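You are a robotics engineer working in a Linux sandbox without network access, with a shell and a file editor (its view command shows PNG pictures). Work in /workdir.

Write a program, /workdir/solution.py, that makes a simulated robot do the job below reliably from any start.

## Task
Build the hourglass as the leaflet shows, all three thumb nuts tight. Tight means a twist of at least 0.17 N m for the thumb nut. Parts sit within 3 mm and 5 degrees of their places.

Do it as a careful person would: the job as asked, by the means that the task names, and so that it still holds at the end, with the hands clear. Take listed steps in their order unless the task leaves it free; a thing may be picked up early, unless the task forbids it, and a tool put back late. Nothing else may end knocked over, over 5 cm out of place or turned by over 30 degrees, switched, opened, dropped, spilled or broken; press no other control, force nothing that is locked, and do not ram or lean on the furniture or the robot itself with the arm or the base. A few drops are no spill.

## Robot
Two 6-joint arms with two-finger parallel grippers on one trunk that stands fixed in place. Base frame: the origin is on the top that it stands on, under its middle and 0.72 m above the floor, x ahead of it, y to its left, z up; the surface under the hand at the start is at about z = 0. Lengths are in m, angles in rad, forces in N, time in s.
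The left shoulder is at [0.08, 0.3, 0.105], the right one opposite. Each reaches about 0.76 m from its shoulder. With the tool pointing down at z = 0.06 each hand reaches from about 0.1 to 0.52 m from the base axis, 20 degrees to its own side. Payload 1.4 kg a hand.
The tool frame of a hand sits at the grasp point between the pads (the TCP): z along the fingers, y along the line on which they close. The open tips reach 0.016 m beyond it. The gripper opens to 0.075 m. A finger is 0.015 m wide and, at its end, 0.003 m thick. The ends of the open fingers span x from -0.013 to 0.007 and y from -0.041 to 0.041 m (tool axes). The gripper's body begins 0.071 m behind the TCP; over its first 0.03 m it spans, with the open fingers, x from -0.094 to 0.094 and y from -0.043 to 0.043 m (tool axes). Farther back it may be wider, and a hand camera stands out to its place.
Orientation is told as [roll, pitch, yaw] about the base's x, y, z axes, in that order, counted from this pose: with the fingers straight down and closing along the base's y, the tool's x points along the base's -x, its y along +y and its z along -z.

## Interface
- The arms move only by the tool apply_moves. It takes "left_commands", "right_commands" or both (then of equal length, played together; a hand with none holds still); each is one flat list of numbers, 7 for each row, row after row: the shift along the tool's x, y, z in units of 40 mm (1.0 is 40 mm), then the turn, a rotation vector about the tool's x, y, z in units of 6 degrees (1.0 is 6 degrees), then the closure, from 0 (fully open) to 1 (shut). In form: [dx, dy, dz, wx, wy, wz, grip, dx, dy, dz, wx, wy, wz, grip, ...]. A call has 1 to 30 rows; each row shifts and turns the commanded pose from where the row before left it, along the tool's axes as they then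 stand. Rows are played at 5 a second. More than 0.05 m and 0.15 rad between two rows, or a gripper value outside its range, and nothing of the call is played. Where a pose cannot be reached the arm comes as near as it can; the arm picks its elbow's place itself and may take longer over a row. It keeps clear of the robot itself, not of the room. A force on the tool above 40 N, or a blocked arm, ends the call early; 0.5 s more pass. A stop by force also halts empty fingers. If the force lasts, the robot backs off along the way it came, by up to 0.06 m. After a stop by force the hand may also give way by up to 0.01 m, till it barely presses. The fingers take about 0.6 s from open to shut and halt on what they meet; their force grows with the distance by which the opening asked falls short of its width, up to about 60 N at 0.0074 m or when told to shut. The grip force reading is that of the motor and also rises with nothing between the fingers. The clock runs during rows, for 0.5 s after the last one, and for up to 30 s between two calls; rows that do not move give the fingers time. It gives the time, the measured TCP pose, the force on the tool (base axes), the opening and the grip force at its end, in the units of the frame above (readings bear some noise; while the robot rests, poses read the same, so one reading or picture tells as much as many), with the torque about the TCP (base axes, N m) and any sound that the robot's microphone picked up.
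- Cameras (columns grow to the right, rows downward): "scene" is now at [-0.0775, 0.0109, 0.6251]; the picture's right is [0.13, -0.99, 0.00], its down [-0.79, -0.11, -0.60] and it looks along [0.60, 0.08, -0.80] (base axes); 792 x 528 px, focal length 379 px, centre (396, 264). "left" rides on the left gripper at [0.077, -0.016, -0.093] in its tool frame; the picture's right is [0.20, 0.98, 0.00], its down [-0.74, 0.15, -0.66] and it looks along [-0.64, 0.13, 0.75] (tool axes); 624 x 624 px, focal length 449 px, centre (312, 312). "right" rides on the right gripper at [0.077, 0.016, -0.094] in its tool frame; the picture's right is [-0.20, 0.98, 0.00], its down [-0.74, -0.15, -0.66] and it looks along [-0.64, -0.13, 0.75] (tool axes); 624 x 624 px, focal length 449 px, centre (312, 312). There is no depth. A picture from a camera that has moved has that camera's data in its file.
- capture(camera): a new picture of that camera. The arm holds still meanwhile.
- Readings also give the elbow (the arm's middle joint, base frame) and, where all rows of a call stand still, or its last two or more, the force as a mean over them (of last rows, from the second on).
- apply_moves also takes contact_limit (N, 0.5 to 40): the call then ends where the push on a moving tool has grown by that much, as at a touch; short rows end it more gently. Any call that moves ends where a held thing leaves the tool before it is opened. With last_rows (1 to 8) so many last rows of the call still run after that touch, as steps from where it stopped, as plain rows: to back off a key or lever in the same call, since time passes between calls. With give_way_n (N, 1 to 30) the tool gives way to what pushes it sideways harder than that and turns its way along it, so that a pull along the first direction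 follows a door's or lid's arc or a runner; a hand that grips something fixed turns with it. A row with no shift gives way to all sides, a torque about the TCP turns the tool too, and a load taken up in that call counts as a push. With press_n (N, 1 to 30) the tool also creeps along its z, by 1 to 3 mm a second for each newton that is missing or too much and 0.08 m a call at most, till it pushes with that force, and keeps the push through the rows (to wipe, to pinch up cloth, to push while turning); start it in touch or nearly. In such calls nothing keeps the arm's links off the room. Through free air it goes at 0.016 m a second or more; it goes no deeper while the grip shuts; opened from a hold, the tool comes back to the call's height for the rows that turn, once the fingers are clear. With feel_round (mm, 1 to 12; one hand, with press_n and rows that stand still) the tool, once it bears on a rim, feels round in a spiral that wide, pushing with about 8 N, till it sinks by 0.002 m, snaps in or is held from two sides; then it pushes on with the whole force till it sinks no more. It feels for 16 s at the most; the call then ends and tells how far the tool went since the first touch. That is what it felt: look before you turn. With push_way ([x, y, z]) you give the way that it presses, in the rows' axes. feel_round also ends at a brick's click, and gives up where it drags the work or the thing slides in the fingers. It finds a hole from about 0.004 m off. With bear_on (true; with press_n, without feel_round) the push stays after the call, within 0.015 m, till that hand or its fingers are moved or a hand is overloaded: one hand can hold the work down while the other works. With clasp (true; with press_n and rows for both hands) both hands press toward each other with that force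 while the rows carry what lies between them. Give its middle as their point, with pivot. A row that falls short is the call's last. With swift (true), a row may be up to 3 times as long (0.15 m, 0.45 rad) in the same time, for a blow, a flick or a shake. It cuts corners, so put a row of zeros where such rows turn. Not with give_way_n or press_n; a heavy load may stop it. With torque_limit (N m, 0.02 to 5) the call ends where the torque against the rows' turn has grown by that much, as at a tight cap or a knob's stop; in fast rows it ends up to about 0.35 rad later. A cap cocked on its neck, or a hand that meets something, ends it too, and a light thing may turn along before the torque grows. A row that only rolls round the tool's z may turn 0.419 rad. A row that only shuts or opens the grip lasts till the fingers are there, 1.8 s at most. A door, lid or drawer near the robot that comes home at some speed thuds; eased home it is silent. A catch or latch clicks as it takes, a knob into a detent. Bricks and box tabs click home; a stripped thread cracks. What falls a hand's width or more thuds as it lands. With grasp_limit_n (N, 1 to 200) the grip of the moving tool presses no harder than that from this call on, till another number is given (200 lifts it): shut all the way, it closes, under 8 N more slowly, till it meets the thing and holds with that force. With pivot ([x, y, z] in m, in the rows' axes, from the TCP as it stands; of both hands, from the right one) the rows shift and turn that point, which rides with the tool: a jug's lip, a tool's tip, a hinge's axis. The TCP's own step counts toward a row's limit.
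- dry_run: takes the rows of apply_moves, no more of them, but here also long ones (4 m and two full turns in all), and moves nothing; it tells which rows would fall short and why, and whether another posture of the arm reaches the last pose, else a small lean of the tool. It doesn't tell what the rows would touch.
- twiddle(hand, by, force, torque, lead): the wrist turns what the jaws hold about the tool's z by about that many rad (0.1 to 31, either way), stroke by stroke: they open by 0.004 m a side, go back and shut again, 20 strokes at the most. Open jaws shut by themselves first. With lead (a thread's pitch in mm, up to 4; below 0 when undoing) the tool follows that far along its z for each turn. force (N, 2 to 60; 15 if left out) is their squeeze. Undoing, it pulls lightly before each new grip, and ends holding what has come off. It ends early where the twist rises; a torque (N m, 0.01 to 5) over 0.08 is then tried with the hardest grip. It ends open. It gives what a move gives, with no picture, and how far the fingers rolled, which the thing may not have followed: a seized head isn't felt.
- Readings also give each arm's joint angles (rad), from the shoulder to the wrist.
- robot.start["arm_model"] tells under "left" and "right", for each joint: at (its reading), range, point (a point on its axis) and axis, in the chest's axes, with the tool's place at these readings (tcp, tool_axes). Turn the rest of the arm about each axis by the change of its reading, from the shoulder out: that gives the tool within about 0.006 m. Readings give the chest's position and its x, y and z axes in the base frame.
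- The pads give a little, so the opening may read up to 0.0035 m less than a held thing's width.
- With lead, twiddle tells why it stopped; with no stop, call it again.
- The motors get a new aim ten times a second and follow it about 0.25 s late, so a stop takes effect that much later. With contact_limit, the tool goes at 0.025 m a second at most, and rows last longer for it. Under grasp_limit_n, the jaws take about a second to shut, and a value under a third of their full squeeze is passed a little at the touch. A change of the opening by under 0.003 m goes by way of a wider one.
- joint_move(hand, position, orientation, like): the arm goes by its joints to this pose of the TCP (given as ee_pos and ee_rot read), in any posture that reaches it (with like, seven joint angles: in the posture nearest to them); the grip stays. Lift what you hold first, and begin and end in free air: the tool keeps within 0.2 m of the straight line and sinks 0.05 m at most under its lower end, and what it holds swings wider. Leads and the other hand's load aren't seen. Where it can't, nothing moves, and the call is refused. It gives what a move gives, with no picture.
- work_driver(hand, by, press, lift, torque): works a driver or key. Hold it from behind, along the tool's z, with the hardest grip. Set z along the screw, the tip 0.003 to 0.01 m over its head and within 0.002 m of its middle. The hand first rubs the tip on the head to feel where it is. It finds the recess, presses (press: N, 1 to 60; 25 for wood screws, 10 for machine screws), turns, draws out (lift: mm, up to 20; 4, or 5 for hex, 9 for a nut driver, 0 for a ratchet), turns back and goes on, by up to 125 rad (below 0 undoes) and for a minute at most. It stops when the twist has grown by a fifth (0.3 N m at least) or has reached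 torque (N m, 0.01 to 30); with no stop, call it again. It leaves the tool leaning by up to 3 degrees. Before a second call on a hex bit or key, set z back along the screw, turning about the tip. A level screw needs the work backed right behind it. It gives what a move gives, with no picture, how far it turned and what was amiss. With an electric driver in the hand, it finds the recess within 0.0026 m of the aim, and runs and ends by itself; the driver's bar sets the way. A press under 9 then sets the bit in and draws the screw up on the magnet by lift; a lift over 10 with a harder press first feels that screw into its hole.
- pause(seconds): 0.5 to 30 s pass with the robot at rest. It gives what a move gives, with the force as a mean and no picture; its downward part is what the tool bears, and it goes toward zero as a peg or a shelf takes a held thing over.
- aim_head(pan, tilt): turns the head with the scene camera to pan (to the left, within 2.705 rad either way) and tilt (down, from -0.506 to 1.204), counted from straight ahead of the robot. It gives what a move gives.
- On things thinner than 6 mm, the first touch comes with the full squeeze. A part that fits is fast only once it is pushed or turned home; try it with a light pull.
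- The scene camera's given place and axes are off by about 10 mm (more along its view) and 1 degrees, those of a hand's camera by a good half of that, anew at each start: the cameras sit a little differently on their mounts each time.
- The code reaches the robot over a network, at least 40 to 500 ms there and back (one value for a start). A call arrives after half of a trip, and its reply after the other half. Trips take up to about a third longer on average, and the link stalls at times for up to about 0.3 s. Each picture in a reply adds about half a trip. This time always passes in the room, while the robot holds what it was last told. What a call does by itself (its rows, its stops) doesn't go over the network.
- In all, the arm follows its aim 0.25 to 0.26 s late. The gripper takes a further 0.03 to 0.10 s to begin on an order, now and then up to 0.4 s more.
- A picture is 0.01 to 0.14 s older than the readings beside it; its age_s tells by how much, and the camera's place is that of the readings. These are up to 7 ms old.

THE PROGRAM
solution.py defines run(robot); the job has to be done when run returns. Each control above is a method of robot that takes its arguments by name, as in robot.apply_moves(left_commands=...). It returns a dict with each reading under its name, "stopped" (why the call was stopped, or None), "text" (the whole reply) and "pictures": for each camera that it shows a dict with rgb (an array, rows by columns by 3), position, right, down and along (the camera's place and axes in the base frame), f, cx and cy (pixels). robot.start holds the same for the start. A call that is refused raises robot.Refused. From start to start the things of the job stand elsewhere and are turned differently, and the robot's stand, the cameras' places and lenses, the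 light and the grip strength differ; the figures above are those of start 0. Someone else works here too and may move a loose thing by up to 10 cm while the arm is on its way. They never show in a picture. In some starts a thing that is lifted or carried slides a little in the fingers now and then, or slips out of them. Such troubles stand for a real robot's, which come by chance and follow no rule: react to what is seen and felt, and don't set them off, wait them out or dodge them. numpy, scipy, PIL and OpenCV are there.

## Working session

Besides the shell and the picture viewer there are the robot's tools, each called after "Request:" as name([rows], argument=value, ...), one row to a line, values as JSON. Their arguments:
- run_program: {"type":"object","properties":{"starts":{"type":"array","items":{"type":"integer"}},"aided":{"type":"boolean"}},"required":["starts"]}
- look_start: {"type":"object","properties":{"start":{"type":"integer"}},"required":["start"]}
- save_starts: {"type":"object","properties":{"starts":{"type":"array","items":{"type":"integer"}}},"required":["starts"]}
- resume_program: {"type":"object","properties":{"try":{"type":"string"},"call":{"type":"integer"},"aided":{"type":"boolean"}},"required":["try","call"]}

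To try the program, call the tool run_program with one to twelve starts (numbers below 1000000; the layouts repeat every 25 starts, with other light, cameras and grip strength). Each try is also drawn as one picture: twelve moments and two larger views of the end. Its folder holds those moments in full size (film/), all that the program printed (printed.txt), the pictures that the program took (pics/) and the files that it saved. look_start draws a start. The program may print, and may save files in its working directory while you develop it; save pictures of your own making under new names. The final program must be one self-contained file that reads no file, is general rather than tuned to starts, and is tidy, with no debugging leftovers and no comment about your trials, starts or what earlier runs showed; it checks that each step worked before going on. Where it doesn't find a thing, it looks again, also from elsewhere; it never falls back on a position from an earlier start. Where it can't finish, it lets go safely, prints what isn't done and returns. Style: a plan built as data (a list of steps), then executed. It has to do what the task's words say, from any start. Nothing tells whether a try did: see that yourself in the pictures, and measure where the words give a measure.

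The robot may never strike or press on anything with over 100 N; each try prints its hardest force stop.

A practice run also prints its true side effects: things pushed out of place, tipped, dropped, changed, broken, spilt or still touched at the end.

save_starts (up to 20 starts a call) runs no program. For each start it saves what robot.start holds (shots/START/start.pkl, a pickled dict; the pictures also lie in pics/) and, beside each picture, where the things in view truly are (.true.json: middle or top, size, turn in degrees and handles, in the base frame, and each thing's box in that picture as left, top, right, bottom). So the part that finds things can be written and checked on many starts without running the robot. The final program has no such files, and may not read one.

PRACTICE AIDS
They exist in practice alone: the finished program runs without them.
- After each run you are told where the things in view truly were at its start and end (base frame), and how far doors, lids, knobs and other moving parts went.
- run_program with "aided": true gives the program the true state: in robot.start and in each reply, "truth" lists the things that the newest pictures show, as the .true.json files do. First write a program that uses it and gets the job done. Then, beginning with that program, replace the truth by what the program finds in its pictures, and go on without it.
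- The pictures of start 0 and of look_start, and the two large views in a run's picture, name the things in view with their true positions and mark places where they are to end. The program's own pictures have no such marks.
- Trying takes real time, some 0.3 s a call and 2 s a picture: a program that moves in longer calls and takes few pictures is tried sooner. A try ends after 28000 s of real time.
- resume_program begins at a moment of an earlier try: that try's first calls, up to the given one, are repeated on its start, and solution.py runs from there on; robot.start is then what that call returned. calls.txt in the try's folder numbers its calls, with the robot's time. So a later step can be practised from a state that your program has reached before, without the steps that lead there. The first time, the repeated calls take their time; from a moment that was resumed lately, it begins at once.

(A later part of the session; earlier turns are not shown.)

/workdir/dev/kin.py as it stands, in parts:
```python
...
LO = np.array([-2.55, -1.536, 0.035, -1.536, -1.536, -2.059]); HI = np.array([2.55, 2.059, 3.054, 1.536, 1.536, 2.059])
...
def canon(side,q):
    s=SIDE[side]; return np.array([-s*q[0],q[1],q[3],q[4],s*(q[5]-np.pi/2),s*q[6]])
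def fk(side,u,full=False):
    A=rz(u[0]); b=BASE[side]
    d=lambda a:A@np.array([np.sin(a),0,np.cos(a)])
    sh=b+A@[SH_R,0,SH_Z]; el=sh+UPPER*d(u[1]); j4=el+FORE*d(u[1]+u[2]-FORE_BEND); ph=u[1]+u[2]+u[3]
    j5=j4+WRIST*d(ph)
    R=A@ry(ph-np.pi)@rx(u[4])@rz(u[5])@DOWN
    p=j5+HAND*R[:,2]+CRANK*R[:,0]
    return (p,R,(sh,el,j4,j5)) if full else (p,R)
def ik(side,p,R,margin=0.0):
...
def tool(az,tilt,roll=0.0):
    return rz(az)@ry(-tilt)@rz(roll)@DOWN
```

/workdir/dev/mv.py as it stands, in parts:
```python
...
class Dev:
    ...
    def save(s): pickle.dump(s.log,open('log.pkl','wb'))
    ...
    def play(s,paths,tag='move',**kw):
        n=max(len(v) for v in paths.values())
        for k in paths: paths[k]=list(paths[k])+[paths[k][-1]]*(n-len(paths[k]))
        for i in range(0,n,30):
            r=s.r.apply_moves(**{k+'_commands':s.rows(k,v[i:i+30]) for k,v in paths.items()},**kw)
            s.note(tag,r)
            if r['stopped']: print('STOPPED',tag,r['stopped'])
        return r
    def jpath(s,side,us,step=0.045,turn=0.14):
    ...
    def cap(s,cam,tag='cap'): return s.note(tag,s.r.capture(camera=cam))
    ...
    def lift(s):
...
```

```bash
cd /workdir; cat dev/kin.py; cat dev/mv.py; cat dev/ef.py; cat dev/mont.py
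```

```text
import numpy as np
from scipy.spatial.transform import Rotation as Rot
UPPER, FORE, FORE_BEND, WRIST, HAND = 0.264, 0.2522, 0.2402, 0.074, 0.166
SH_R, SH_Z, CRANK = 0.02, 0.105, 0.044
BASE = {'left': np.array([0.06, 0.3, 0.0]), 'right': np.array([0.06, -0.3, 0.0])}
SIDE = {'left': 1.0, 'right': -1.0}
LO = np.array([-2.55, -1.536, 0.035, -1.536, -1.536, -2.059]); HI = np.array([2.55, 2.059, 3.054, 1.536, 1.536, 2.059])
DOWN = np.diag([-1.0, 1.0, -1.0])
def rx(a): c,s=np.cos(a),np.sin(a); return np.array([[1,0,0],[0,c,-s],[0,s,c]])
def ry(a): c,s=np.cos(a),np.sin(a); return np.array([[c,0,s],[0,1,0],[-s,0,c]])
def rz(a): c,s=np.cos(a),np.sin(a); return np.array([[c,-s,0],[s,c,0],[0,0,1]])
def canon(side,q):
    s=SIDE[side]; return np.array([-s*q[0],q[1],q[3],q[4],s*(q[5]-np.pi/2),s*q[6]])
def fk(side,u,full=False):
    A=rz(u[0]); b=BASE[side]
    d=lambda a:A@np.array([np.sin(a),0,np.cos(a)])
    sh=b+A@[SH_R,0,SH_Z]; el=sh+UPPER*d(u[1]); j4=el+FORE*d(u[1]+u[2]-FORE_BEND); ph=u[1]+u[2]+u[3]
    j5=j4+WRIST*d(ph)
    R=A@ry(ph-np.pi)@rx(u[4])@rz(u[5])@DOWN
    p=j5+HAND*R[:,2]+CRANK*R[:,0]
    return (p,R,(sh,el,j4,j5)) if full else (p,R)
def ik(side,p,R,margin=0.0):
    w=p-HAND*R[:,2]-CRANK*R[:,0]-BASE[side]; az=np.arctan2(w[1],w[0]); A=rz(az); z=A.T@R[:,2]
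    ph=np.arctan2(z[0],z[2])%(2*np.pi); a=np.arcsin(np.clip(z[1],-1,1))
    r=np.hypot(w[0],w[1])-SH_R-WRIST*np.sin(ph); h=w[2]-SH_Z-WRIST*np.cos(ph)
    c=(r*r+h*h-UPPER**2-FORE**2)/(2*UPPER*FORE)
    if abs(c)>1: return None
    e=np.arccos(c); q2=np.arctan2(r,h)-np.arctan2(FORE*np.sin(e),UPPER+FORE*np.cos(e)); q3=e+FORE_BEND
    M=(A@ry(ph-np.pi)@rx(a)).T@R@DOWN
    u=np.array([az,q2,q3,ph-q2-q3,a,np.arctan2(M[1,0],M[0,0])])
    return u if (u>=LO+margin).all() and (u<=HI-margin).all() else None
def read_pose(r,side):
    return np.array(r[side+'_ee_pos']), Rot.from_euler('xyz',r[side+'_ee_rot']).as_matrix()@DOWN
def tool(az,tilt,roll=0.0):
    return rz(az)@ry(-tilt)@rz(roll)@DOWN
from kin import *
import pickle, time
class Dev:
    def __init__(s,robot):
        s.r=robot; s.last=robot.start; s.log=[]
        s.cmd={k:read_pose(robot.start,k) for k in SIDE}; s.grip={k:0.0 for k in SIDE}
    def note(s,tag,r):
        d={k:v for k,v in r.items() if k not in('pictures','text')}
        if 'pictures' in r: d['pictures']={c:dict(p) for c,p in r['pictures'].items()}
        d['tag']=tag; d['cmd']={k:(v[0].copy(),v[1].copy()) for k,v in s.cmd.items()}
        if 'left_ee_pos' in r: s.last=r
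        else:
            for k,v in s.last.items():
                if k.startswith(('left','right','head','time')): d[k]=v
        s.log.append(d); return r
    def save(s): pickle.dump(s.log,open('log.pkl','wb'))
    def rows(s,side,poses):
        p,R=s.cmd[side]; out=[]
        for p2,R2 in poses:
            out+=list(R.T@(p2-p)/0.04)+list(np.degrees(Rot.from_matrix(R.T@R2).as_rotvec())/6)+[s.grip[side]]
            p,R=p2,R2
        s.cmd[side]=(p,R); return [float(x) for x in out]
    def play(s,paths,tag='move',**kw):
        n=max(len(v) for v in paths.values())
        for k in paths: paths[k]=list(paths[k])+[paths[k][-1]]*(n-len(paths[k]))
        for i in range(0,n,30):
            r=s.r.apply_moves(**{k+'_commands':s.rows(k,v[i:i+30]) for k,v in paths.items()},**kw)
            s.note(tag,r)
            if r['stopped']: print('STOPPED',tag,r['stopped'])
        return r
    def jpath(s,side,us,step=0.045,turn=0.14):
        out=[]; u0=ik(side,*s.cmd[side],margin=-0.1)
        for u in us:
            n=1
            while True:
                P=[fk(side,u0+(u-u0)*t) for t in np.linspace(0,1,n+1)]
                if all(np.linalg.norm(a[0]-b[0])<step and Rot.from_matrix(a[1].T@b[1]).magnitude()<turn for a,b in zip(P,P[1:])): break
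                n+=1
            out+=P[1:]; u0=u
        return out
    def lpath(s,side,p,R,step=0.045,turn=0.14):
        p0,R0=s.cmd[side]; w=Rot.from_matrix(R@R0.T).as_rotvec()
        n=max(1,int(np.ceil(max(np.linalg.norm(p-p0)/step,np.linalg.norm(w)/turn))))
        return [(p0+(p-p0)*t,Rot.from_rotvec(w*t).as_matrix()@R0) for t in np.linspace(0,1,n+1)[1:]]
    def cap(s,cam,tag='cap'): return s.note(tag,s.r.capture(camera=cam))
    def head(s,pan,tilt): return s.note('head',s.r.aim_head(pan=pan,tilt=tilt))
    def lift(s):
        paths={}
        for k in SIDE:
            p,R=s.cmd[k]; u=ik(k,p,R,-0.1); out=[]; t0=np.arccos(-R[2,2])
            for z in np.linspace(p[2],0.29,8)[1:]:
                for t in np.arange(0,1.2,0.01):
                    R2=rz(u[0])@ry(-t)@rz(-u[0])@R; p2=np.array([p[0],p[1],z])
                    if ik(k,p2,R2,0.03) is not None: break
                out.append((p2,R2))
            s.cmd[k]=(p,R)
            paths[k]=s.jpath(k,[ik(k,*o) for o in out])
        s.play(paths,'lift')
from kin import *
import cv2
class View:
    def __init__(s,p):
        s.pos=np.array(p['position'],float); A=np.array([p['right'],p['down'],p['along']],float)
        U,_,V=np.linalg.svd(A); s.axes=U@V; s.f=p['f']; s.c=np.array([p['cx']-0.5,p['cy']-0.5]); s.rgb=p['rgb']
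        x=cv2.GaussianBlur(p['rgb'].astype(np.float32),(0,0),0.7)
        g=np.log(x+12); s.chan=np.dstack([np.log(x.mean(2)+40),0.8*(g[...,0]-g[...,2])])
    def project(s,P,pos=None,axes=None):
        w=(P-(s.pos if pos is None else pos))@(s.axes if axes is None else axes).T
        return s.c+s.f*w[...,:2]/np.maximum(w[...,2:],1e-3)
def ring(c,r,z,n=40,a0=0,a1=2*np.pi):
    a=np.linspace(a0,a1,n,endpoint=False)+(a1-a0)/n/2
    return np.c_[c[0]+r*np.cos(a),c[1]+r*np.sin(a),np.full(n,z)], np.c_[-np.sin(a),np.cos(a),np.zeros(n)]
def limbs(c,r,z0,z1,eye,n=10):
    d=eye[:2]-c[:2]; a=np.arctan2(d[1],d[0]); h=np.arccos(min(1,r/np.hypot(*d))); z=np.linspace(z0,z1,n+2)[1:-1]
    P=[np.c_[np.full(n,c[0]+r*np.cos(a+k*h)),np.full(n,c[1]+r*np.sin(a+k*h)),z] for k in(1,-1)]
    return np.vstack(P),np.tile([0,0,1.],(2*n,1))
def cyl(c,r,z0,z1,eye,n=12):
    a=np.arctan2(eye[1]-c[1],eye[0]-c[0])
    return [limbs(c,r,z0,z1,eye,n//3),ring(c,r,z1,n,a+np.pi/2,a+1.5*np.pi),ring(c,r,z0,n,a-np.pi/2,a+np.pi/2)]
def stack(L): return np.vstack([l[0] for l in L]),np.vstack([l[1] for l in L])
def search(v,uv,nrm,w):
    t=np.arange(-w-1,w+1.01,0.5); X=(uv[:,None,:]+t[None,:,None]*nrm[:,None,:]).astype(np.float32)
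    S=cv2.remap(v.chan,X[...,0],X[...,1],cv2.INTER_LINEAR,borderMode=cv2.BORDER_REPLICATE)
    G=np.linalg.norm(S[:,2:]-S[:,:-2],axis=2); t=t[1:-1]
    pk=(G[:,1:-1]>=G[:,2:])&(G[:,1:-1]>G[:,:-2]); sc=np.where(pk,np.minimum(G[:,1:-1],0.12)*np.exp(-0.5*(t[1:-1]/w/0.8)**2),0)
    i=sc.argmax(1)+1; k=np.arange(len(i)); a,b,c=G[k,i-1],G[k,i],G[k,i+1]
    off=t[i]+0.25*(a-c)/np.minimum(a-2*b+c,-1e-6)
    ok=(sc.max(1)>0.015)&(uv>3).all(1)&(uv<np.array(v.rgb.shape[1::-1])-4).all(1)
    return off,ok
def normals(v,P,T,pos=None,axes=None):
    uv=v.project(P,pos,axes); d=v.project(P+1e-4*T,pos,axes)-uv; d/=np.linalg.norm(d,axis=1,keepdims=True)+1e-12
    return uv,np.c_[d[:,1],-d[:,0]]
import sys, cv2, numpy as np, os
def mont(files,out,cols=3,scale=1.0,gamma=1.0):
    ims=[]
    for f in files:
        im=cv2.imread(f) if isinstance(f,str) else f.copy()
        if gamma!=1: im=(255*(im/255.)**gamma).astype(np.uint8)
        im=cv2.resize(im,None,fx=scale,fy=scale,interpolation=cv2.INTER_AREA if scale<1 else cv2.INTER_CUBIC)
        if isinstance(f,str): cv2.putText(im,f.split('/')[-3][-8:]+' '+os.path.basename(f)[:-4],(4,14),0,0.45,(0,255,255),1)
        ims.append(im)
    h=max(i.shape[0] for i in ims); w=max(i.shape[1] for i in ims)
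    rows=-(-len(ims)//cols); M=np.zeros((rows*h,min(cols,len(ims))*w,3),np.uint8)
    for k,im in enumerate(ims): M[k//cols*h:k//cols*h+im.shape[0],k%cols*w:k%cols*w+im.shape[1]]=im
    cv2.imwrite(out,M)
if __name__=='__main__':
    mont(sys.argv[4:],'/workdir/tmp/a.png',int(sys.argv[1]),float(sys.argv[2]),float(sys.argv[3]))
```

View /workdir/start0/pics/000_scene.png

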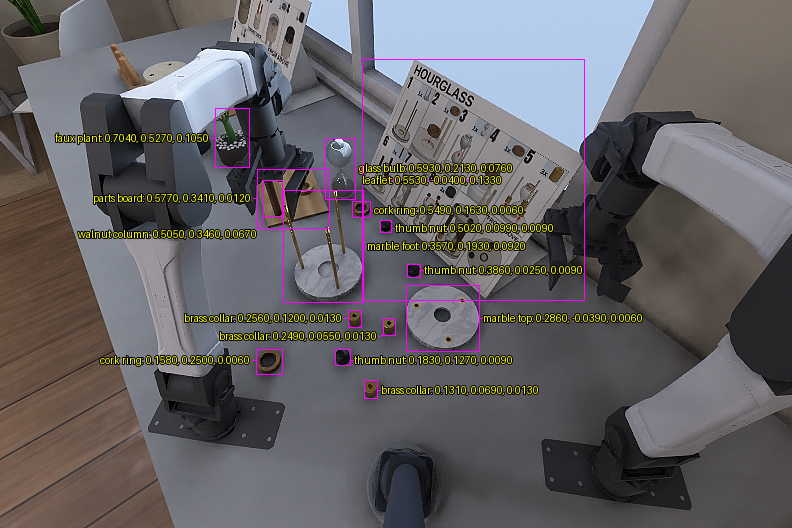

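```bash
cd /workdir; cat tmp/fing.py; ls runs/004_start1/pics | head -80; cat shots/0/pics/*scene.true.json | head -150; ls shots/0 shots/0/pics
```

```text
from cal import *
L=pickle.load(open('runs/004_start7/log.pkl','rb'))
print([(l['tag'],l['left_finger_gap']) for l in L if l['tag'] in('open','shut')])
def nominal(l,side):
    v=View(l['pictures'][side]); p,R=read_pose(l,side); v.pos=R.T@(v.pos-p); v.axes=v.axes@R; return v
v=nominal(L[0],'left'); g7=[l['left_finger_gap'] for l in L if l['tag']=='shut']
obs=[(0,-1,.075,200.3,226),(1,-1,.075,149.7,284),(0,1,.075,475,272.6),(0,-1,g7[0],297.5,243.8),(1,-1,g7[0],269,307.3),(2,-1,g7[0],122.5,472.5),(0,1,g7[0],387.5,258.8),(1,1,g7[0],430,335),(2,1,g7[0],538.8,471.3),
(1,-1,g7[1],322.5,315),(1,1,g7[1],371,322.5),(2,-1,g7[1],211,480),(2,1,g7[1],475,471)]
def res(z):
    V=z[6:].reshape(3,3); ax=v.axes@Rot.from_rotvec(z[3:6]).as_matrix().T
    r=[v.project(np.array([V[i,0],s*(g/2+V[i,1]),V[i,2]]),v.pos+z[:3],ax)-[a,b] for i,s,g,a,b in obs]
    return np.r_[np.ravel(r),(z[:3]-[-.0076,-.0067,.0067])/0.002,z[3:6]/0.008]
z=least_squares(res,np.r_[np.zeros(6),.005,.002,.016,.007,.006,-.01,.007,.025,-.055],x_scale=0.001).x
print(z[:3]*1000,np.degrees(z[3:6]),'\n',z[6:].reshape(3,3)*1000,res(z))
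ax=v.axes@Rot.from_rotvec(z[3:6]).as_matrix().T
for s,g,a,b in [(1,.075,471,273.5),(1,.075,456.4,297.6),(1,.075,450,362),(1,.075,439,559),(1,.075,477,274),(1,.075,498.5,316),(-1,.075,205,228),(-1,.075,203,262),(-1,.075,196,322)]:
    d=ax.T@np.r_[(np.array([a,b])-v.c)/v.f,1]; o=v.pos+z[:3]; print(s,a,b,(o+d*(s*g/2-o[1])/d[1])*1000)
000_left.json
000_left.png
000_right.json
000_right.png
000_scene.json
000_scene.png
005_scene.json
005_scene.png
007_scene.json
007_scene.png
009_scene.json
009_scene.png
011_scene.json
011_scene.png
015_left.json
015_left.png
017_left.json
017_left.png
019_left.json
019_left.png
022_left.json
022_left.png
024_left.json
024_left.png
026_left.json
026_left.png
029_left.json
029_left.png
031_left.json
031_left.png
034_left.json
034_left.png
037_left.json
037_left.png
039_left.json
039_left.png
041_left.json
041_left.png
044_left.json
044_left.png
046_left.json
046_left.png
050_right.json
050_right.png
051_scene.json
051_scene.png
052_left.json
052_left.png
054_right.json
054_right.png
057_right.json
057_right.png
059_right.json
059_right.png
062_right.json
062_right.png
066_left.json
066_left.png
068_left.json
068_left.png
069_right.json
069_right.png
{"time_s": 0.0, "things": [{"name": "marble foot", "centre": [0.357, 0.193, 0.092], "size": [0.134, 0.134, 0.184], "yaw": -115.0, "tilt": 0, "foot_top_z": [0.0, 0.184], "box": [283, 190, 363, 302]}, {"name": "glass bulb", "centre": [0.593, 0.213, 0.076], "size": [0.057, 0.054, 0.152], "yaw": 16.0, "tilt": 0, "foot_top_z": [0.0, 0.152], "box": [325, 138, 355, 199]}, {"name": "cork ring", "centre": [0.158, 0.25, 0.006], "size": [0.04, 0.04, 0.012], "yaw": -25.0, "tilt": 0, "foot_top_z": [0.0, 0.012], "box": [256, 349, 282, 374]}, {"name": "cork ring", "centre": [0.549, 0.163, 0.006], "size": [0.04,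 0.04, 0.012], "yaw": -129.0, "tilt": 0, "foot_top_z": [0.0, 0.012], "box": [352, 201, 370, 217]}, {"name": "marble top", "centre": [0.286, -0.039, 0.006], "size": [0.132, 0.134, 0.012], "yaw": -135.0, "tilt": 0, "foot_top_z": [0.0, 0.012], "box": [406, 285, 479, 351]}, {"name": "brass collar", "centre": [0.131, 0.069, 0.013], "size": [0.021, 0.021, 0.025], "yaw": 111.0, "tilt": 0, "foot_top_z": [0.0, 0.025], "box": [364, 380, 377, 398]}, {"name": "brass collar", "centre": [0.256, 0.12, 0.013], "size": [0.021, 0.021, 0.025], "yaw": 30.0, "tilt": 0, "foot_top_z": [0.0, 0.025], "box": [348, 310, 361, 327]}, {"name": "walnut column", "centre": [0.557, 0.375, 0.067], "size": [0.017, 0.017, 0.118], "yaw": -151.0, "tilt": 0, "foot_top_z": [0.008, 0.126]}, {"name": "brass collar", "centre": [0.249, 0.055, 0.013], "size": [0.021, 0.021, 0.025], "yaw": 42.0, "tilt": 0, "foot_top_z": [0.0, 0.025], "box": [383, 318, 395, 335]}, {"name": "walnut column", "centre": [0.505, 0.346, 0.067], "size": [0.017, 0.017, 0.118], "yaw": -151.0, "tilt": 0, "foot_top_z": [0.008, 0.126], "box": [263, 180, 282, 216]}, {"name": "thumb nut", "centre": [0.183, 0.127, 0.009], "size": [0.025, 0.025, 0.018], "yaw": -101.0, "tilt": 0, "foot_top_z": [0.0, 0.018], "box": [335, 349, 350, 365]}, {"name": "thumb nut", "centre": [0.502, 0.099, 0.009], "size": [0.025, 0.025, 0.018], "yaw": -64.0, "tilt": 0, "foot_top_z": [0.0, 0.018], "box": [380, 220, 391, 232]}, {"name": "thumb nut", "centre": [0.386, 0.025, 0.009], "size": [0.025, 0.025, 0.018], "yaw": -85.0, "tilt": 0, "foot_top_z": [0.0, 0.018], "box": [407, 264, 420, 277]}, {"name": "parts board", "centre": [0.577, 0.341, 0.012], "size": [0.18, 0.14, 0.024], "yaw": -151.0, "tilt": 0, "foot_top_z": [0.0, 0.024], "box": [257, 169, 329, 228]}, {"name": "leaflet",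 "centre": [0.553, -0.04, 0.133], "size": [0.42, 0.193, 0.265], "yaw": -135.0, "tilt": 0, "foot_top_z": [0.0, 0.265], "box": [362, 59, 584, 300]}, {"name": "faux plant", "centre": [0.704, 0.527, 0.105], "size": [0.102, 0.14, 0.21], "yaw": -135.0, "tilt": 0, "foot_top_z": [0.0, 0.21], "box": [215, 108, 249, 167]}]}shots/0:
pics
start.pkl

shots/0/pics:
000_left.json
000_left.png
000_left.true.json
000_right.json
000_right.png
000_right.true.json
000_scene.json
000_scene.png
000_scene.true.json
```

```bash
cd /workdir; python3 dev/mont.py 3 1.0 0.8 runs/004_start1/pics/015_left.png runs/004_start1/pics/024_left.png runs/004_start1/pics/039_left.png runs/004_start7/pics/044_left.png runs/004_start7/pics/066_left.png runs/004_start1/pics/068_left.png; ls runs/004_start7/pics | grep png | tr '\n' ' '; cat tmp/cal.py
```

```text
000_left.png 000_right.png 000_scene.png 005_scene.png 007_scene.png 009_scene.png 011_scene.png 015_left.png 017_left.png 020_left.png 022_left.png 025_left.png 027_left.png 030_left.png 032_left.png 034_left.png 037_left.png 039_left.png 042_left.png 044_left.png 047_left.png 051_right.png 052_scene.png 053_left.png 055_right.png 058_right.png 060_right.png 063_right.png 067_left.png 069_left.png 070_right.png import sys; sys.path.insert(0,'/workdir/dev')
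from ef import *; from mont import mont
import pickle
from scipy.optimize import least_squares
np.set_printoptions(precision=3,suppress=True,linewidth=200)
GEO=dict(R=0.067,H=0.018,rr=0.05,ph=0.0,rec=0.0205)
def model(T,eye,g):
    L=[]
    for t in T:
        c=np.array(t['centre']); n=t['name']
        if n=='marble foot':
            L+=[ring(c,g['R'],g['H'],60),ring(c,g['rec'],g['H'],24)]
            for k in range(3):
                a=np.radians(t['yaw'])+g['ph']+k*2*np.pi/3; q=c+g['rr']*np.array([np.cos(a),np.sin(a),0]); L.append(limbs(q,0.003,g['H'],0.17,eye,14))
        if n=='brass collar': L+=cyl(c,0.0105,0,0.025,eye)
        if n=='cork ring': L+=[ring(c,0.02,0.012,20)]
        if n=='marble top': L+=[ring(c,0.067,0.012,40)]
        if n=='walnut column': L+=[limbs(c,0.0085,0.01,0.126,eye,10),ring(c,0.0085,0.126,10)]
    return stack(L)
def things(L):
    D={}
    for l in L:
        for t in l.get('truth',[]): D[(t['name'],tuple(t['centre']))]=t
    return list(D.values())
if __name__=='__main__':
    L=pickle.load(open('runs/004_start1/log.pkl','rb')); T=things(L); out=[]
    for l in [l for l in L if l['tag']=='view'][4:12:2]+[l for l in L if 'scene' in l.get('pictures',{})][1:3]:
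        v=View(list(l['pictures'].values())[0]); P,_=model(T,v.pos,GEO); im=v.rgb[:,:,::-1].copy()
        for q in v.project(P): 
            if abs(q).max()<2000: cv2.circle(im,tuple(int(x) for x in q),1,(0,0,255),-1)
        out.append(im[:528,100:724] if im.shape[1]>700 else im)
    mont(out,'tmp/a.png',3,0.85)[ WARN:0@0.209] global loadsave.cpp:275 findDecoder imread_('runs/004_start7/pics/066_left.png'): can't open/read file: check file path/integrity
Traceback (most recent call last):
  File "/workdir/dev/mont.py", line 15, in <module>
    mont(sys.argv[4:],'/workdir/tmp/a.png',int(sys.argv[1]),float(sys.argv[2]),float(sys.argv[3]))
    ~~~~^^^^^^^^^^^^^^^^^^^^^^^^^^^^^^^^^^^^^^^^^^^^^^^^^^^^^^^^^^^^^^^^^^^^^^^^^^^^^^^^^^^^^^^^^^
  File "/workdir/dev/mont.py", line 6, in mont
    if gamma!=1: im=(255*(im/255.)**gamma).astype(np.uint8)
                          ~~^~~~~
TypeError: unsupported operand type(s) for /: 'NoneType' and 'float'
```

View /workdir/tmp/a.png

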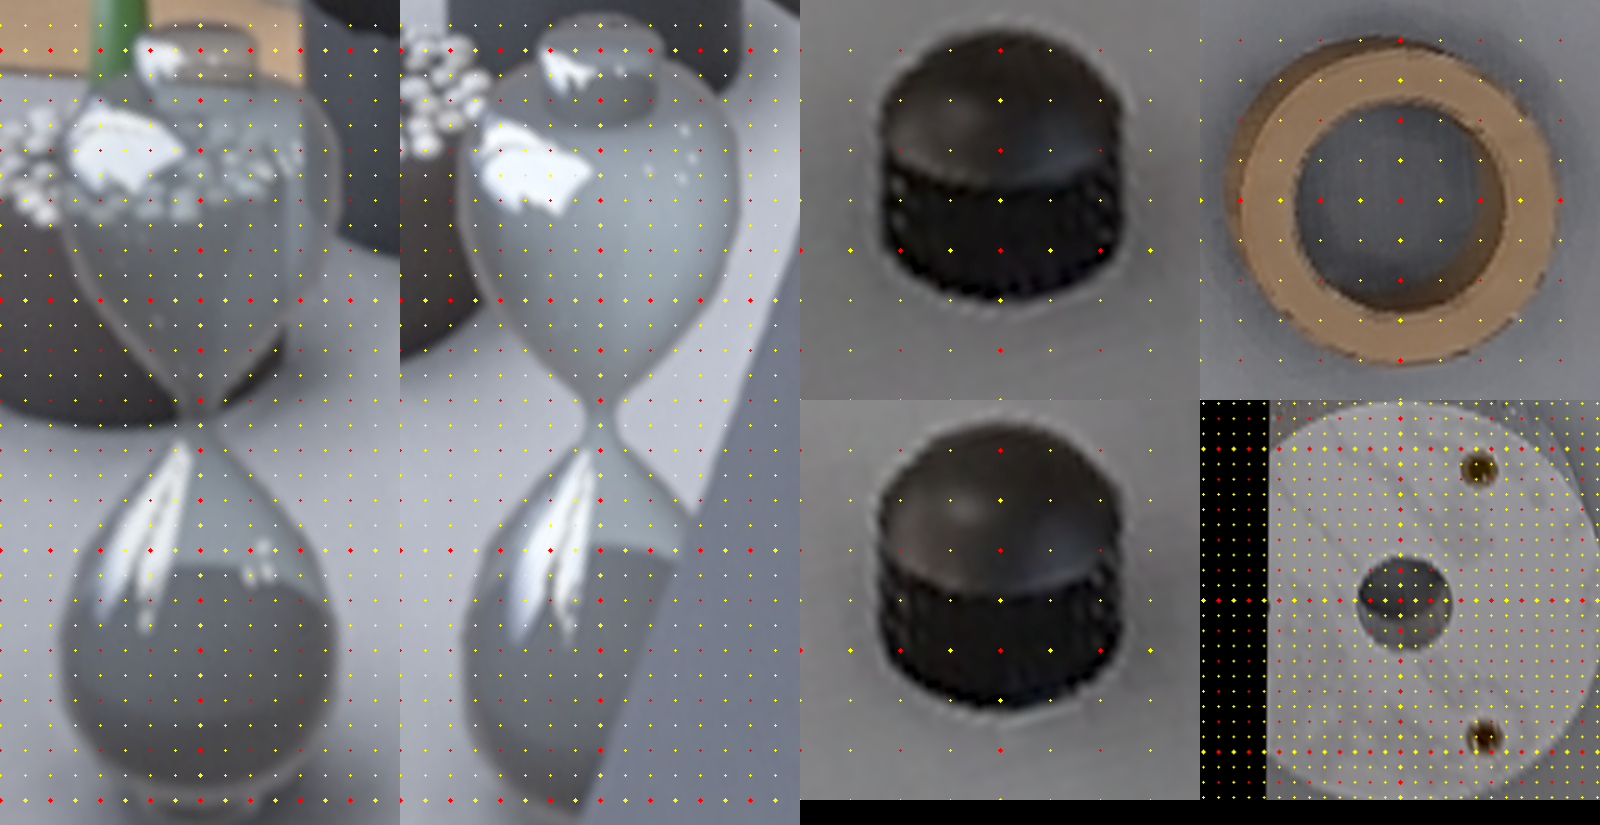

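```bash
cd /workdir; python3 dev/mont.py 3 1.0 0.8 runs/004_start1/pics/015_left.png runs/004_start1/pics/024_left.png runs/004_start1/pics/039_left.png runs/004_start7/pics/047_left.png runs/004_start7/pics/067_left.png runs/004_start7/pics/069_left.png
```

```text
(no output)
```

View /workdir/tmp/a.png

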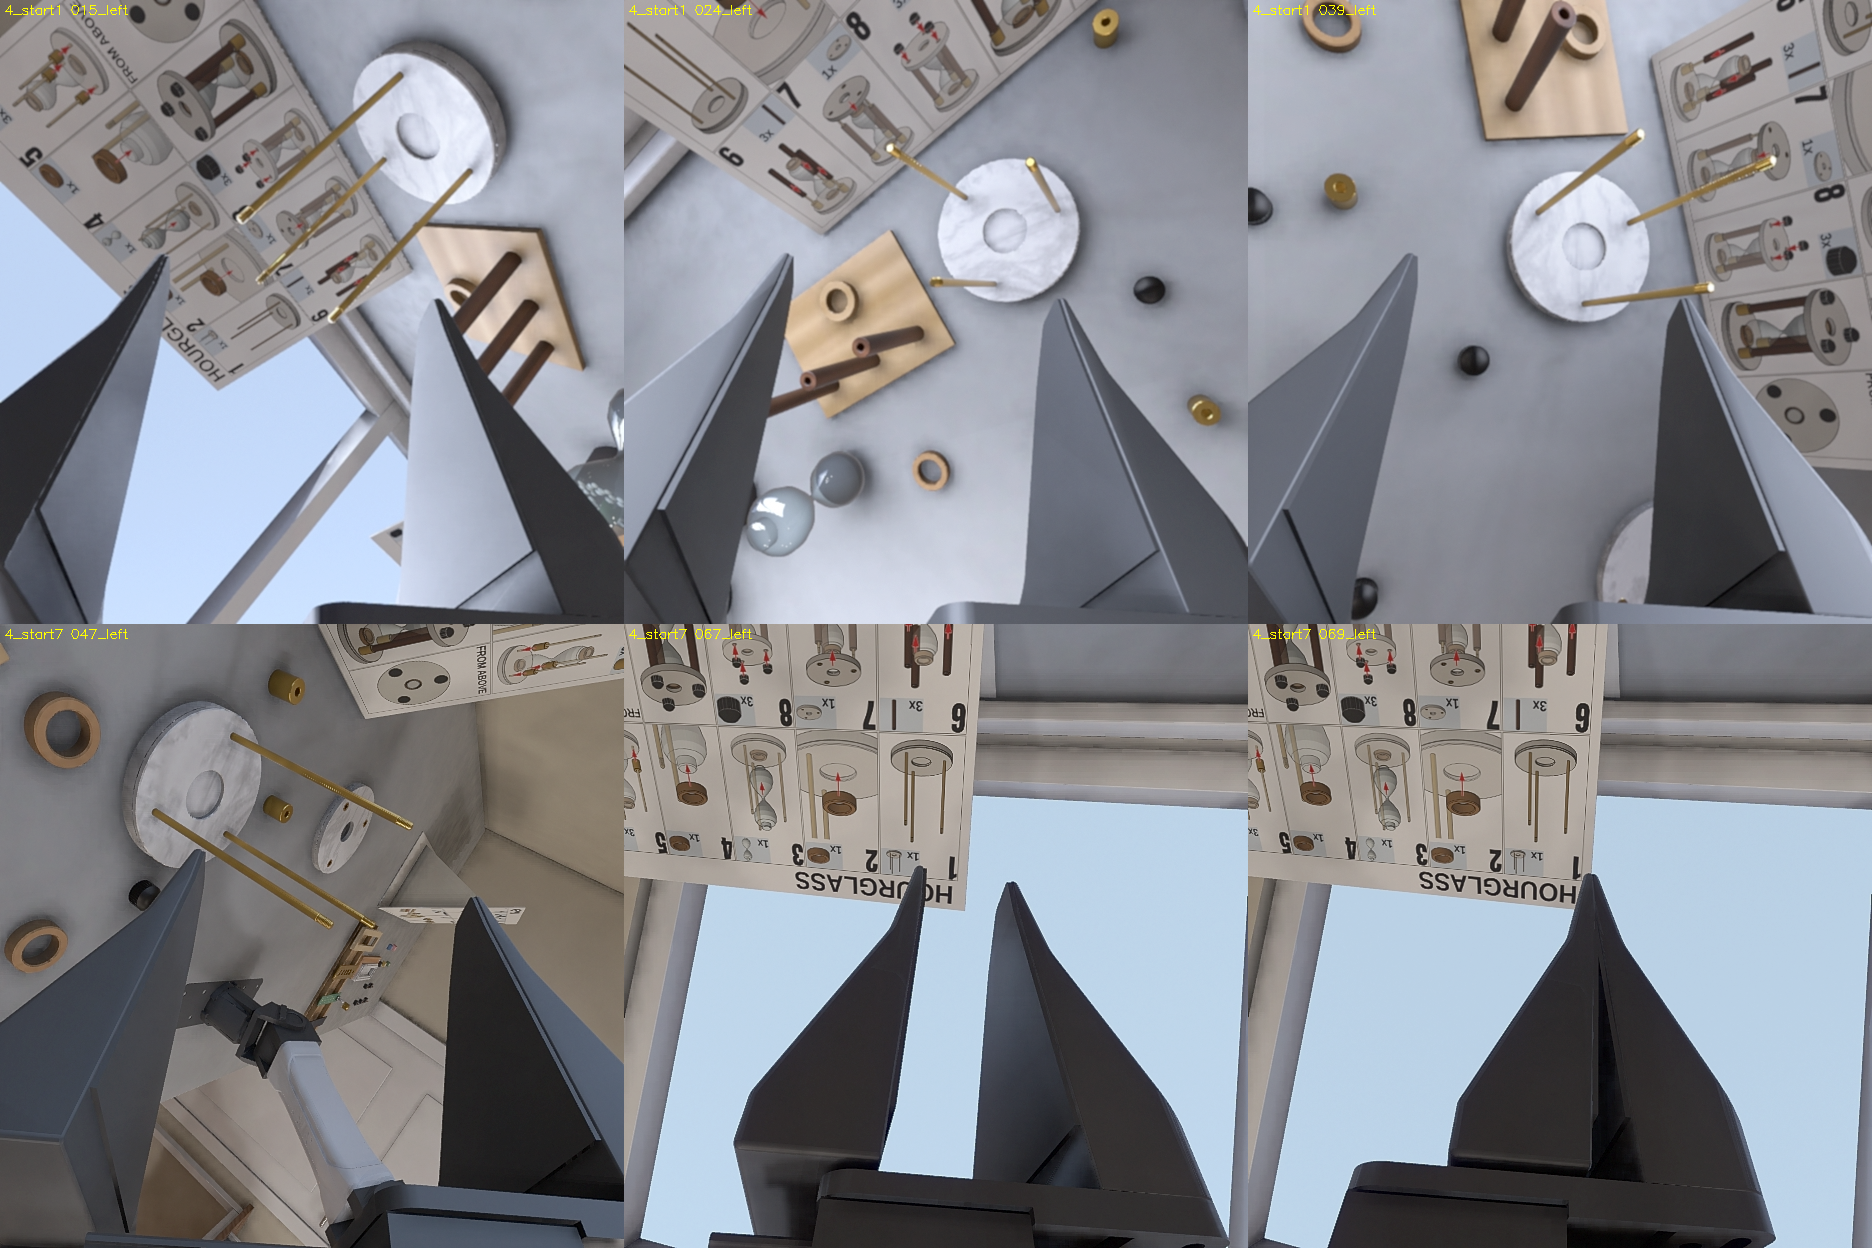

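```bash
cd /workdir; cat tmp/cal3.py; echo ----; cat tmp/cal4.py; echo; export OMP_NUM_THREADS=1; time python3 tmp/cal3.py 2>&1 | tail -30; python3 - <<'E'
import json
for t in json.load(open('shots/1/pics/000_scene.true.json'))['things']: print(t['name'],t['centre'],t['yaw'])
E
```

```text
from cal import *
from cal2 import pose
from scipy.sparse import lil_matrix
A=[a for a in pickle.load(open('tmp/allv.pkl','rb'))]
bad={11,20,21,24,27,29,31,36}
A=[a for i,a in enumerate(A) if i not in bad]
V=[View(a[1]['pictures']['left']) for a in A]; X=np.array([a[3] for a in A]); runs=sorted({a[0] for a in A})
names=['R','H','rr','ph','rec','rod','colR','colH','corkR','topR','wR','k1']+['f%d'%i for i in range(3)]+['yaw%d'%i for i in range(3)]
G=np.array([0.066,0.018,0.052,-np.pi/6,0.0205,0.003,0.0105,0.025,0.02,0.066,0.0085,0]+[0]*6)
def model(T,eye,G,ri):
    g=dict(zip(names,G)); L=[]
    for t in T:
        c=np.array(t['centre']); n=t['name']
        if n=='marble foot':
            L+=[ring(c,g['R'],g['H'],60),ring(c,g['rec'],g['H'],24)]
            for k in range(3):
                a=np.radians(t['yaw'])+g['ph']+g['yaw%d'%ri]+k*2*np.pi/3; q=c+g['rr']*np.array([np.cos(a),np.sin(a),0]); L.append(limbs(q,g['rod'],0.02,0.17,eye,14))
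        if n=='brass collar': L+=cyl(c,g['colR'],0,g['colH'],eye)
        if n=='cork ring': L+=[ring(c,g['corkR'],0.012,20)]
        if n=='marble top': L+=[ring(c,g['topR'],0.012,40)]
        if n=='walnut column': L+=[limbs(c,g['wR'],0.01,0.126,eye,10),ring(c,g['wR'],0.126,10)]
    return stack(L)
def proj(v,P,x,G,ri):
    uv=v.project(P,*pose(v,x)); d=(uv-v.c)/v.f; return v.c+v.f*d*(1+G[12+ri]+G[11]*np.minimum((d**2).sum(1,keepdims=True),2))
for w in [4,3,2,2,1.5,1.5]:
    H=np.zeros((len(G)+6*len(A),)*2); b=np.zeros(len(H)); allr=[]
    for i,(a,v) in enumerate(zip(A,V)):
        ri=runs.index(a[0]); eye=pose(v,X[i])[0]
        P,Tn=model(a[2],eye,G,ri); _,n=normals(v,P,Tn,*pose(v,X[i])); uv=proj(v,P,X[i],G,ri); off,ok=search(v,uv,n,w)
        z=np.r_[G,X[i]]; f=lambda z:(proj(v,model(a[2],eye,z[:-6],ri)[0],z[-6:],z[:-6],ri)*n).sum(1)[ok]
        f0=f(z); J=np.array([(f(z+1e-5*e)-f0)/1e-5 for e in np.eye(len(z))]).T; r=off[ok]; W=1/(1+(r/(w/4))**2)
        idx=np.r_[np.arange(len(G)),len(G)+6*i+np.arange(6)]; H[np.ix_(idx,idx)]+=J.T@(J*W[:,None]); b[idx]+=J.T@(W*r); allr+=list(r)
    H[3,3]+=1e8
    d=np.linalg.solve(H+np.eye(len(H))*1,b); G=G+d[:len(G)]; X+=d[len(G):].reshape(-1,6)
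    print(np.median(np.abs(allr)))
print({n:round(float(g),5) for n,g in zip(names,G)})
pickle.dump([(a[0],a[1],pose(v,x)) for a,v,x in zip(A,V,X)],open('tmp/poses.pkl','wb'))
----
from cal import *
A=pickle.load(open('tmp/poses.pkl','rb')); runs=sorted({a[0] for a in A})
def torques(u):
    def U(u):
        p,R,(sh,el,j4,j5)=fk('left',u,True); return 9.81*(1.3*(sh+el)[2]/2+1.0*(el+j4)[2]/2+0.45*(j4+j5)[2]/2+0.9*(j5+0.06*R[:,2]+0.008*R[:,0])[2])
    return np.array([(U(u+1e-4*e)-U(u))/1e-4 for e in np.eye(6)])
for mode in ['bias','bias+flex']:
  for run in runs:
    D=[]
    for a in A:
        if a[0]!=run: continue
        l=a[1]; p,R=read_pose(l,'left'); u=ik('left',p,R,-0.2); c=l['pictures']['left']; v=View(c)
        D.append((u,R.T@(v.pos-p),v.axes@R,a[2],torques(u)))
    def res(z):
        out=[]
        for u,cp,cR,(pos,ax),tau in D:
            du=z[:6]-(z[12:18]*tau if mode!='bias' else 0)
            p,R=fk('left',u+du); pos2=p+R@(cp+z[6:9]); ax2=cR@Rot.from_rotvec(z[9:12]).as_matrix()@R.T
            out+=[(pos-pos2)*1000,Rot.from_matrix(ax.T@ax2).as_rotvec()*300]
        return np.r_[np.concatenate(out),z[:6]/0.05,z[6:9]/0.005,z[9:12]/0.01,z[12:]/0.05]
    z=least_squares(res,np.zeros(18),x_scale=0.01,loss='soft_l1').x; r=res(z)[:-18].reshape(-1,6)
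    print(mode,run,'bias deg',np.degrees(z[:6]),'mount',z[6:9]*1000,np.degrees(z[9:12]),'flex deg/Nm',np.degrees(z[12:]),'\n   rms mm',r[:,:3].std(0),'deg',np.degrees(r[:,3:].std(0)/300))

0.8275022581219673
0.3750918097794056
0.3303578346967697
0.315953753888607
0.30656618624925613
0.30401717126369476
{'R': 0.06687, 'H': 0.01772, 'rr': 0.05104, 'ph': -0.5236, 'rec': 0.02103, 'rod': 0.00241, 'colR': 0.00972, 'colH': 0.02508, 'corkR': 0.01989, 'topR': 0.06711, 'wR': 0.008, 'k1': -0.00158, 'f0': -0.00451, 'f1': -0.00611, 'f2': -0.00465, 'yaw0': -0.00034, 'yaw1': 0.00166, 'yaw2': -0.00234}
marble foot [0.412, 0.139, 0.092] 120.0
glass bulb [0.538, 0.43, 0.076] 76.0
cork ring [0.443, 0.397, 0.006] 58.0
cork ring [0.214, 0.429, 0.006] 154.0
marble top [0.195, -0.092, 0.006] -69.0
brass collar [0.216, 0.261, 0.013] 86.0
walnut column [0.574, 0.337, 0.067] -138.0
brass collar [0.335, 0.322, 0.013] 37.0
walnut column [0.529, 0.297, 0.067] -138.0
brass collar [0.36, -0.044, 0.013] -47.0
walnut column [0.485, 0.257, 0.067] -138.0
thumb nut [0.293, 0.364, 0.009] -102.0
thumb nut [0.278, 0.17, 0.009] 81.0
thumb nut [0.085, 0.151, 0.009] 111.0
leaflet [0.54, -0.042, 0.133] -135.0
real	0m13.945s
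user	0m13.036s
sys	0m0.575s
```

```bash
cd /workdir; export OMP_NUM_THREADS=1; time python3 tmp/cal4.py 2>&1 | tail -30; python3 -c "
import pickle
s=pickle.load(open('shots/1/start.pkl','rb')); print(s['text']); print({k:v for k,v in s['pictures']['left'].items() if k!='rgb'})"
```

```text
bias runs/004_start1 bias deg [-0.283  0.165 -0.386  0.675  0.158 -2.908] mount [2.26  1.954 9.754] [0.302 0.596 0.034] flex deg/Nm [0. 0. 0. 0. 0. 0.] 
   rms mm [1.009 0.993 0.952] deg [0.114 0.299 0.162]
bias runs/004_start7 bias deg [-0.066  0.25  -0.084  0.803  0.522 -0.516] mount [-7.709 -6.641  6.853] [-0.228  0.503 -0.176] flex deg/Nm [0. 0. 0. 0. 0. 0.] 
   rms mm [0.813 0.695 1.386] deg [0.148 0.292 0.143]
bias runs/004_start8 bias deg [ 0.334 -1.901  2.728 -2.747 -1.419  1.921] mount [ 0.286 -4.212 -1.226] [ 0.156 -0.297 -0.004] flex deg/Nm [0. 0. 0. 0. 0. 0.] 
   rms mm [0.933 0.896 2.689] deg [0.206 0.263 0.235]
bias+flex runs/004_start1 bias deg [-0.291 -0.114 -2.205  0.695  0.162 -2.905] mount [2.277 1.976 9.729] [0.29  0.616 0.039] flex deg/Nm [ 0.     0.092  0.403 -0.109 -0.103 -0.937] 
   rms mm [0.638 1.033 1.011] deg [0.117 0.24  0.161]
bias+flex runs/004_start7 bias deg [-0.096  0.318 -0.038  0.344  0.527 -0.495] mount [-7.6   -6.771  6.576] [-0.297  0.412 -0.17 ] flex deg/Nm [ 0.    -0.043 -0.001  0.618  0.272 -1.783] 
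   rms mm [0.749 0.746 1.162] deg [0.198 0.154 0.138]
bias+flex runs/004_start8 bias deg [ 0.314 -2.14   0.73  -2.902 -1.401  1.946] mount [ 0.268 -3.958 -0.922] [ 0.134 -0.291  0.004] flex deg/Nm [-0.     0.063  0.417  0.387 -0.092 -0.56 ] 
   rms mm [0.947 1.005 2.693] deg [0.225 0.252 0.239]
time_s: 0.0
left_ee_pos: [0.1628, 0.5363, 0.1249]
left_ee_rot: [-0.009, 0.018, 0.009]
left_wrist_force: [0.3, 0.2, 0.4]
left_ft_torque: [0.0, -0.01, 0.02]
left_finger_gap: 0.075
left_gripper_force: 0.0
left_joint angles: [-1.009, 0.038, 0.0, 1.791, 1.328, 1.58, -1.0]
left_elbow: [0.0739, 0.3241, 0.3726]
right_ee_pos: [0.308, -0.2945, 0.18]
right_ee_rot: [0.017, -0.508, -0.003]
right_wrist_force: [-1.0, -0.3, -0.4]
right_ft_torque: [0.0, -0.02, 0.02]
right_finger_gap: 0.0749
right_gripper_force: 0.1
right_joint angles: [0.012, -0.37, 0.0, 1.941, 1.063, 1.56, 0.014]
right_elbow: [-0.0152, -0.3006, 0.3517]
chest position: [-0.0002, 0.0, 0.105]
chest axes: [[1.0, 0.0, 0.0], [0.0, 1.0, 0.0], [0.0, 0.0, 1.0]]
head pan, tilt: [0.417, 1.002]
{'position': array([0.0869, 0.5198, 0.2202]), 'right': array([-0.2116,  0.9774, -0.0035]), 'down': array([0.7473, 0.164 , 0.6439]), 'along': array([ 0.6299,  0.1336, -0.7651]), 'f': 448.8, 'cx': 312.0, 'cy': 312.0, 'age_s': 0.031}
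real	0m6.606s
user	0m6.418s
sys	0m0.162s
```

```bash
cd /workdir; cat > dev/xp.py <<'E'
from mv import *
np.set_printoptions(precision=4,suppress=True,linewidth=200)
BIAS={1:[-0.283,0.165,-0.386,0.675,0.158,-2.908],7:[-0.066,0.25,-0.084,0.803,0.522,-0.516],8:[0.334,-1.901,2.728,-2.747,-1.419,1.921]}
FR=np.array([.005,.012,.014,.016,.013,.014])
class X(Dev):
    def __init__(s,robot,k):
        Dev.__init__(s,robot); s.b=np.radians(BIAS[k]); s.side='left'; s.truth=robot.start.get('truth',[])
    def note(s,tag,r):
        if 'truth' in r: s.truth=r['truth']
        return Dev.note(s,tag,r)
    def u(s): return canon('left',s.last['left_joint angles'])+s.b
    def pose(s): return fk('left',s.u())
    def near(s,name,p):
        T=[t for t in s.truth if t['name']==name]
        return min(T,key=lambda t:np.linalg.norm(np.array(t['centre'])-p)) if T else None
    def upath(s,us,hold=0,**kw):
        u0=s.u(); out=[]; d=np.zeros(6)
        for u in us:
            d=np.where(abs(u-u0)>0.002,np.sign(u-u0),d); out.append(np.clip(u-s.b+0.8*FR*d,LO+.005,HI-.005)); u0=u
        P=s.jpath('left',out,kw.pop('step',0.04),kw.pop('turn',0.13))
        return s.play({'left':P+[P[-1]]*hold},**kw)
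    def line(s,p,R,step=0.02,**kw):
        p0,R0=s.pose(); w=Rot.from_matrix(R@R0.T).as_rotvec(); n=max(2,int(np.ceil(max(np.linalg.norm(p-p0)/step,np.linalg.norm(w)/0.1))))
        return s.upath([ik('left',p0+(p-p0)*t,Rot.from_rotvec(w*t).as_matrix()@R0,-0.05) for t in np.linspace(0,1,n+1)[1:]],hold=1,**kw)
    def settle(s,p,R,n=4):
        ut=ik('left',p,R,-0.05)
        for i in range(n):
            e=ut-s.u(); q=s.pose()[0]-p
            if np.linalg.norm(q)<0.0008: break
            c=ik('left',*s.cmd['left'],-0.2)+s.b; lag=c-s.u()
            c2=np.where(abs(e)<0.002,c,np.where(e*lag>0,c+0.8*e,ut+0.7*FR*np.sign(e)))
            P=fk('left',c2-s.b); s.play({'left':[P,P]},'settle')
        print('settled',i,(s.pose()[0]-p)*1000)
    def go(s,p,R): s.upath([ik('left',p,R)],hold=1)
    def hand(s,gap,**kw):
        s.grip['left']=1-gap/0.075; r=s.play({'left':[s.cmd['left']]*2},'grip',**kw); print('gap',r['left_finger_gap'],r['left_gripper_force'],r['text'].split('\n')[0][:200]); return r
def az(p): return np.arctan2(p[1]-0.3,p[0]-0.06)
E
cat > solution.py <<'E'
import sys; sys.path.insert(0,'/workdir/dev')
from xp import *
def run(robot):
    x=X(robot,1); x.lift(); T=np.radians(27); up=np.array([0,0,1.])
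    def pick(name,c,h,force):
        c=np.array([*c,0.]); R=tool(az(c),T); x.grip['left']=0.4
        x.go(c+0.24*up,tool(az(c),0.6)); x.line(c+(h+0.05)*up,R); x.cap('left'); x.line(c+h*up,R,0.01); x.settle(c+h*up,R); x.cap('left')
        x.hand(0,grasp_limit_n=force); x.cap('left'); x.line(c+(h+0.03)*up,R); x.line(c+0.235*up,tool(az(c),0.5)); x.cap('left')
        t=x.near(name,x.pose()[0]); p,R=x.pose(); print('held',t,R.T@(t['centre']-p))
    def show(name,tag):
        t=x.near(name,x.pose()[0]); f=x.near('marble foot',np.zeros(3)); r=x.last
        print(tag,t['centre'],t['yaw'],t['tilt'],'tcp',x.pose()[0],'foot',f and (f['centre'],f['yaw'],f['tilt']),'F',r['left_wrist_force'],'M',r['left_ft_torque'],r['left_finger_gap'],[l for l in r['text'].split('\n') if 'sound' in l or 'heard' in l]); return t
    def over(name,rod,R,z):
        p=np.array([*rod,z]); x.go(p+0.01*up,R); x.settle(p,R); x.cap('left')
        for i in range(3):
            t=show(name,'over'); e=rod-np.array(t['centre'][:2])
            if abs(e).max()<0.0008: break
            p=x.pose()[0]+[*e,0]; x.settle(p,R)
        return x.pose()[0],t
    try:
        pick('thumb nut',(0.293,0.364),0.0195,15)
        rod=np.array([0.412,0.190]); a0=az(rod)
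        p,t=over('thumb nut',rod,tool(a0+0.8,T),0.212); x.cap('left')
        p=p-up*(t['centre'][2]-0.009-0.184+0.003); x.line(p,tool(a0+0.8,T),0.002); show('thumb nut','down'); x.cap('left')
        off=tool(a0+0.8,0).T@(p-[*rod,0])
        def arc(A,B,dz): return [ik('left',np.r_[rod,0]+tool(a0+a,0)@off+up*d,tool(a0+a,T),-0.03) for a,d in zip(np.linspace(A,B,14),np.linspace(*dz,14))][1:]
        for k in range(14):
            r=x.upath(arc(0.8,-0.8,(0,0)),hold=0); t=show('thumb nut','stroke%d'%k)
            if k==0: print(r['text'])
            if k in(0,3): x.cap('left')
            x.hand(0.04); show('thumb nut','open'); off[2]=-(t['centre'][2]+0.0105-0.001)
            x.upath(arc(-0.8,0.8,(0,0)),hold=1); x.hand(0,grasp_limit_n=15)
        x.hand(0.04); x.cap('left'); x.line(x.pose()[0]+0.035*up,tool(a0+0.6,0.55))
        pick('brass collar',(0.335,0.322),0.029,15)
        rod=np.array([0.368,0.1135]); R=tool(az(rod),T)
        p,t=over('brass collar',rod,R,0.222); x.cap('left')
        for i in range(4):
            p=p-0.006*up; x.line(p,R,0.003); show('brass collar','down')
        x.cap('left'); r=x.hand(0.04); print(r['text']); x.cap('left'); show('brass collar','dropped')
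        x.line(x.pose()[0]+0.035*up,tool(az(rod),0.55))
    finally: x.save()
E
```

```text
(no output)
```

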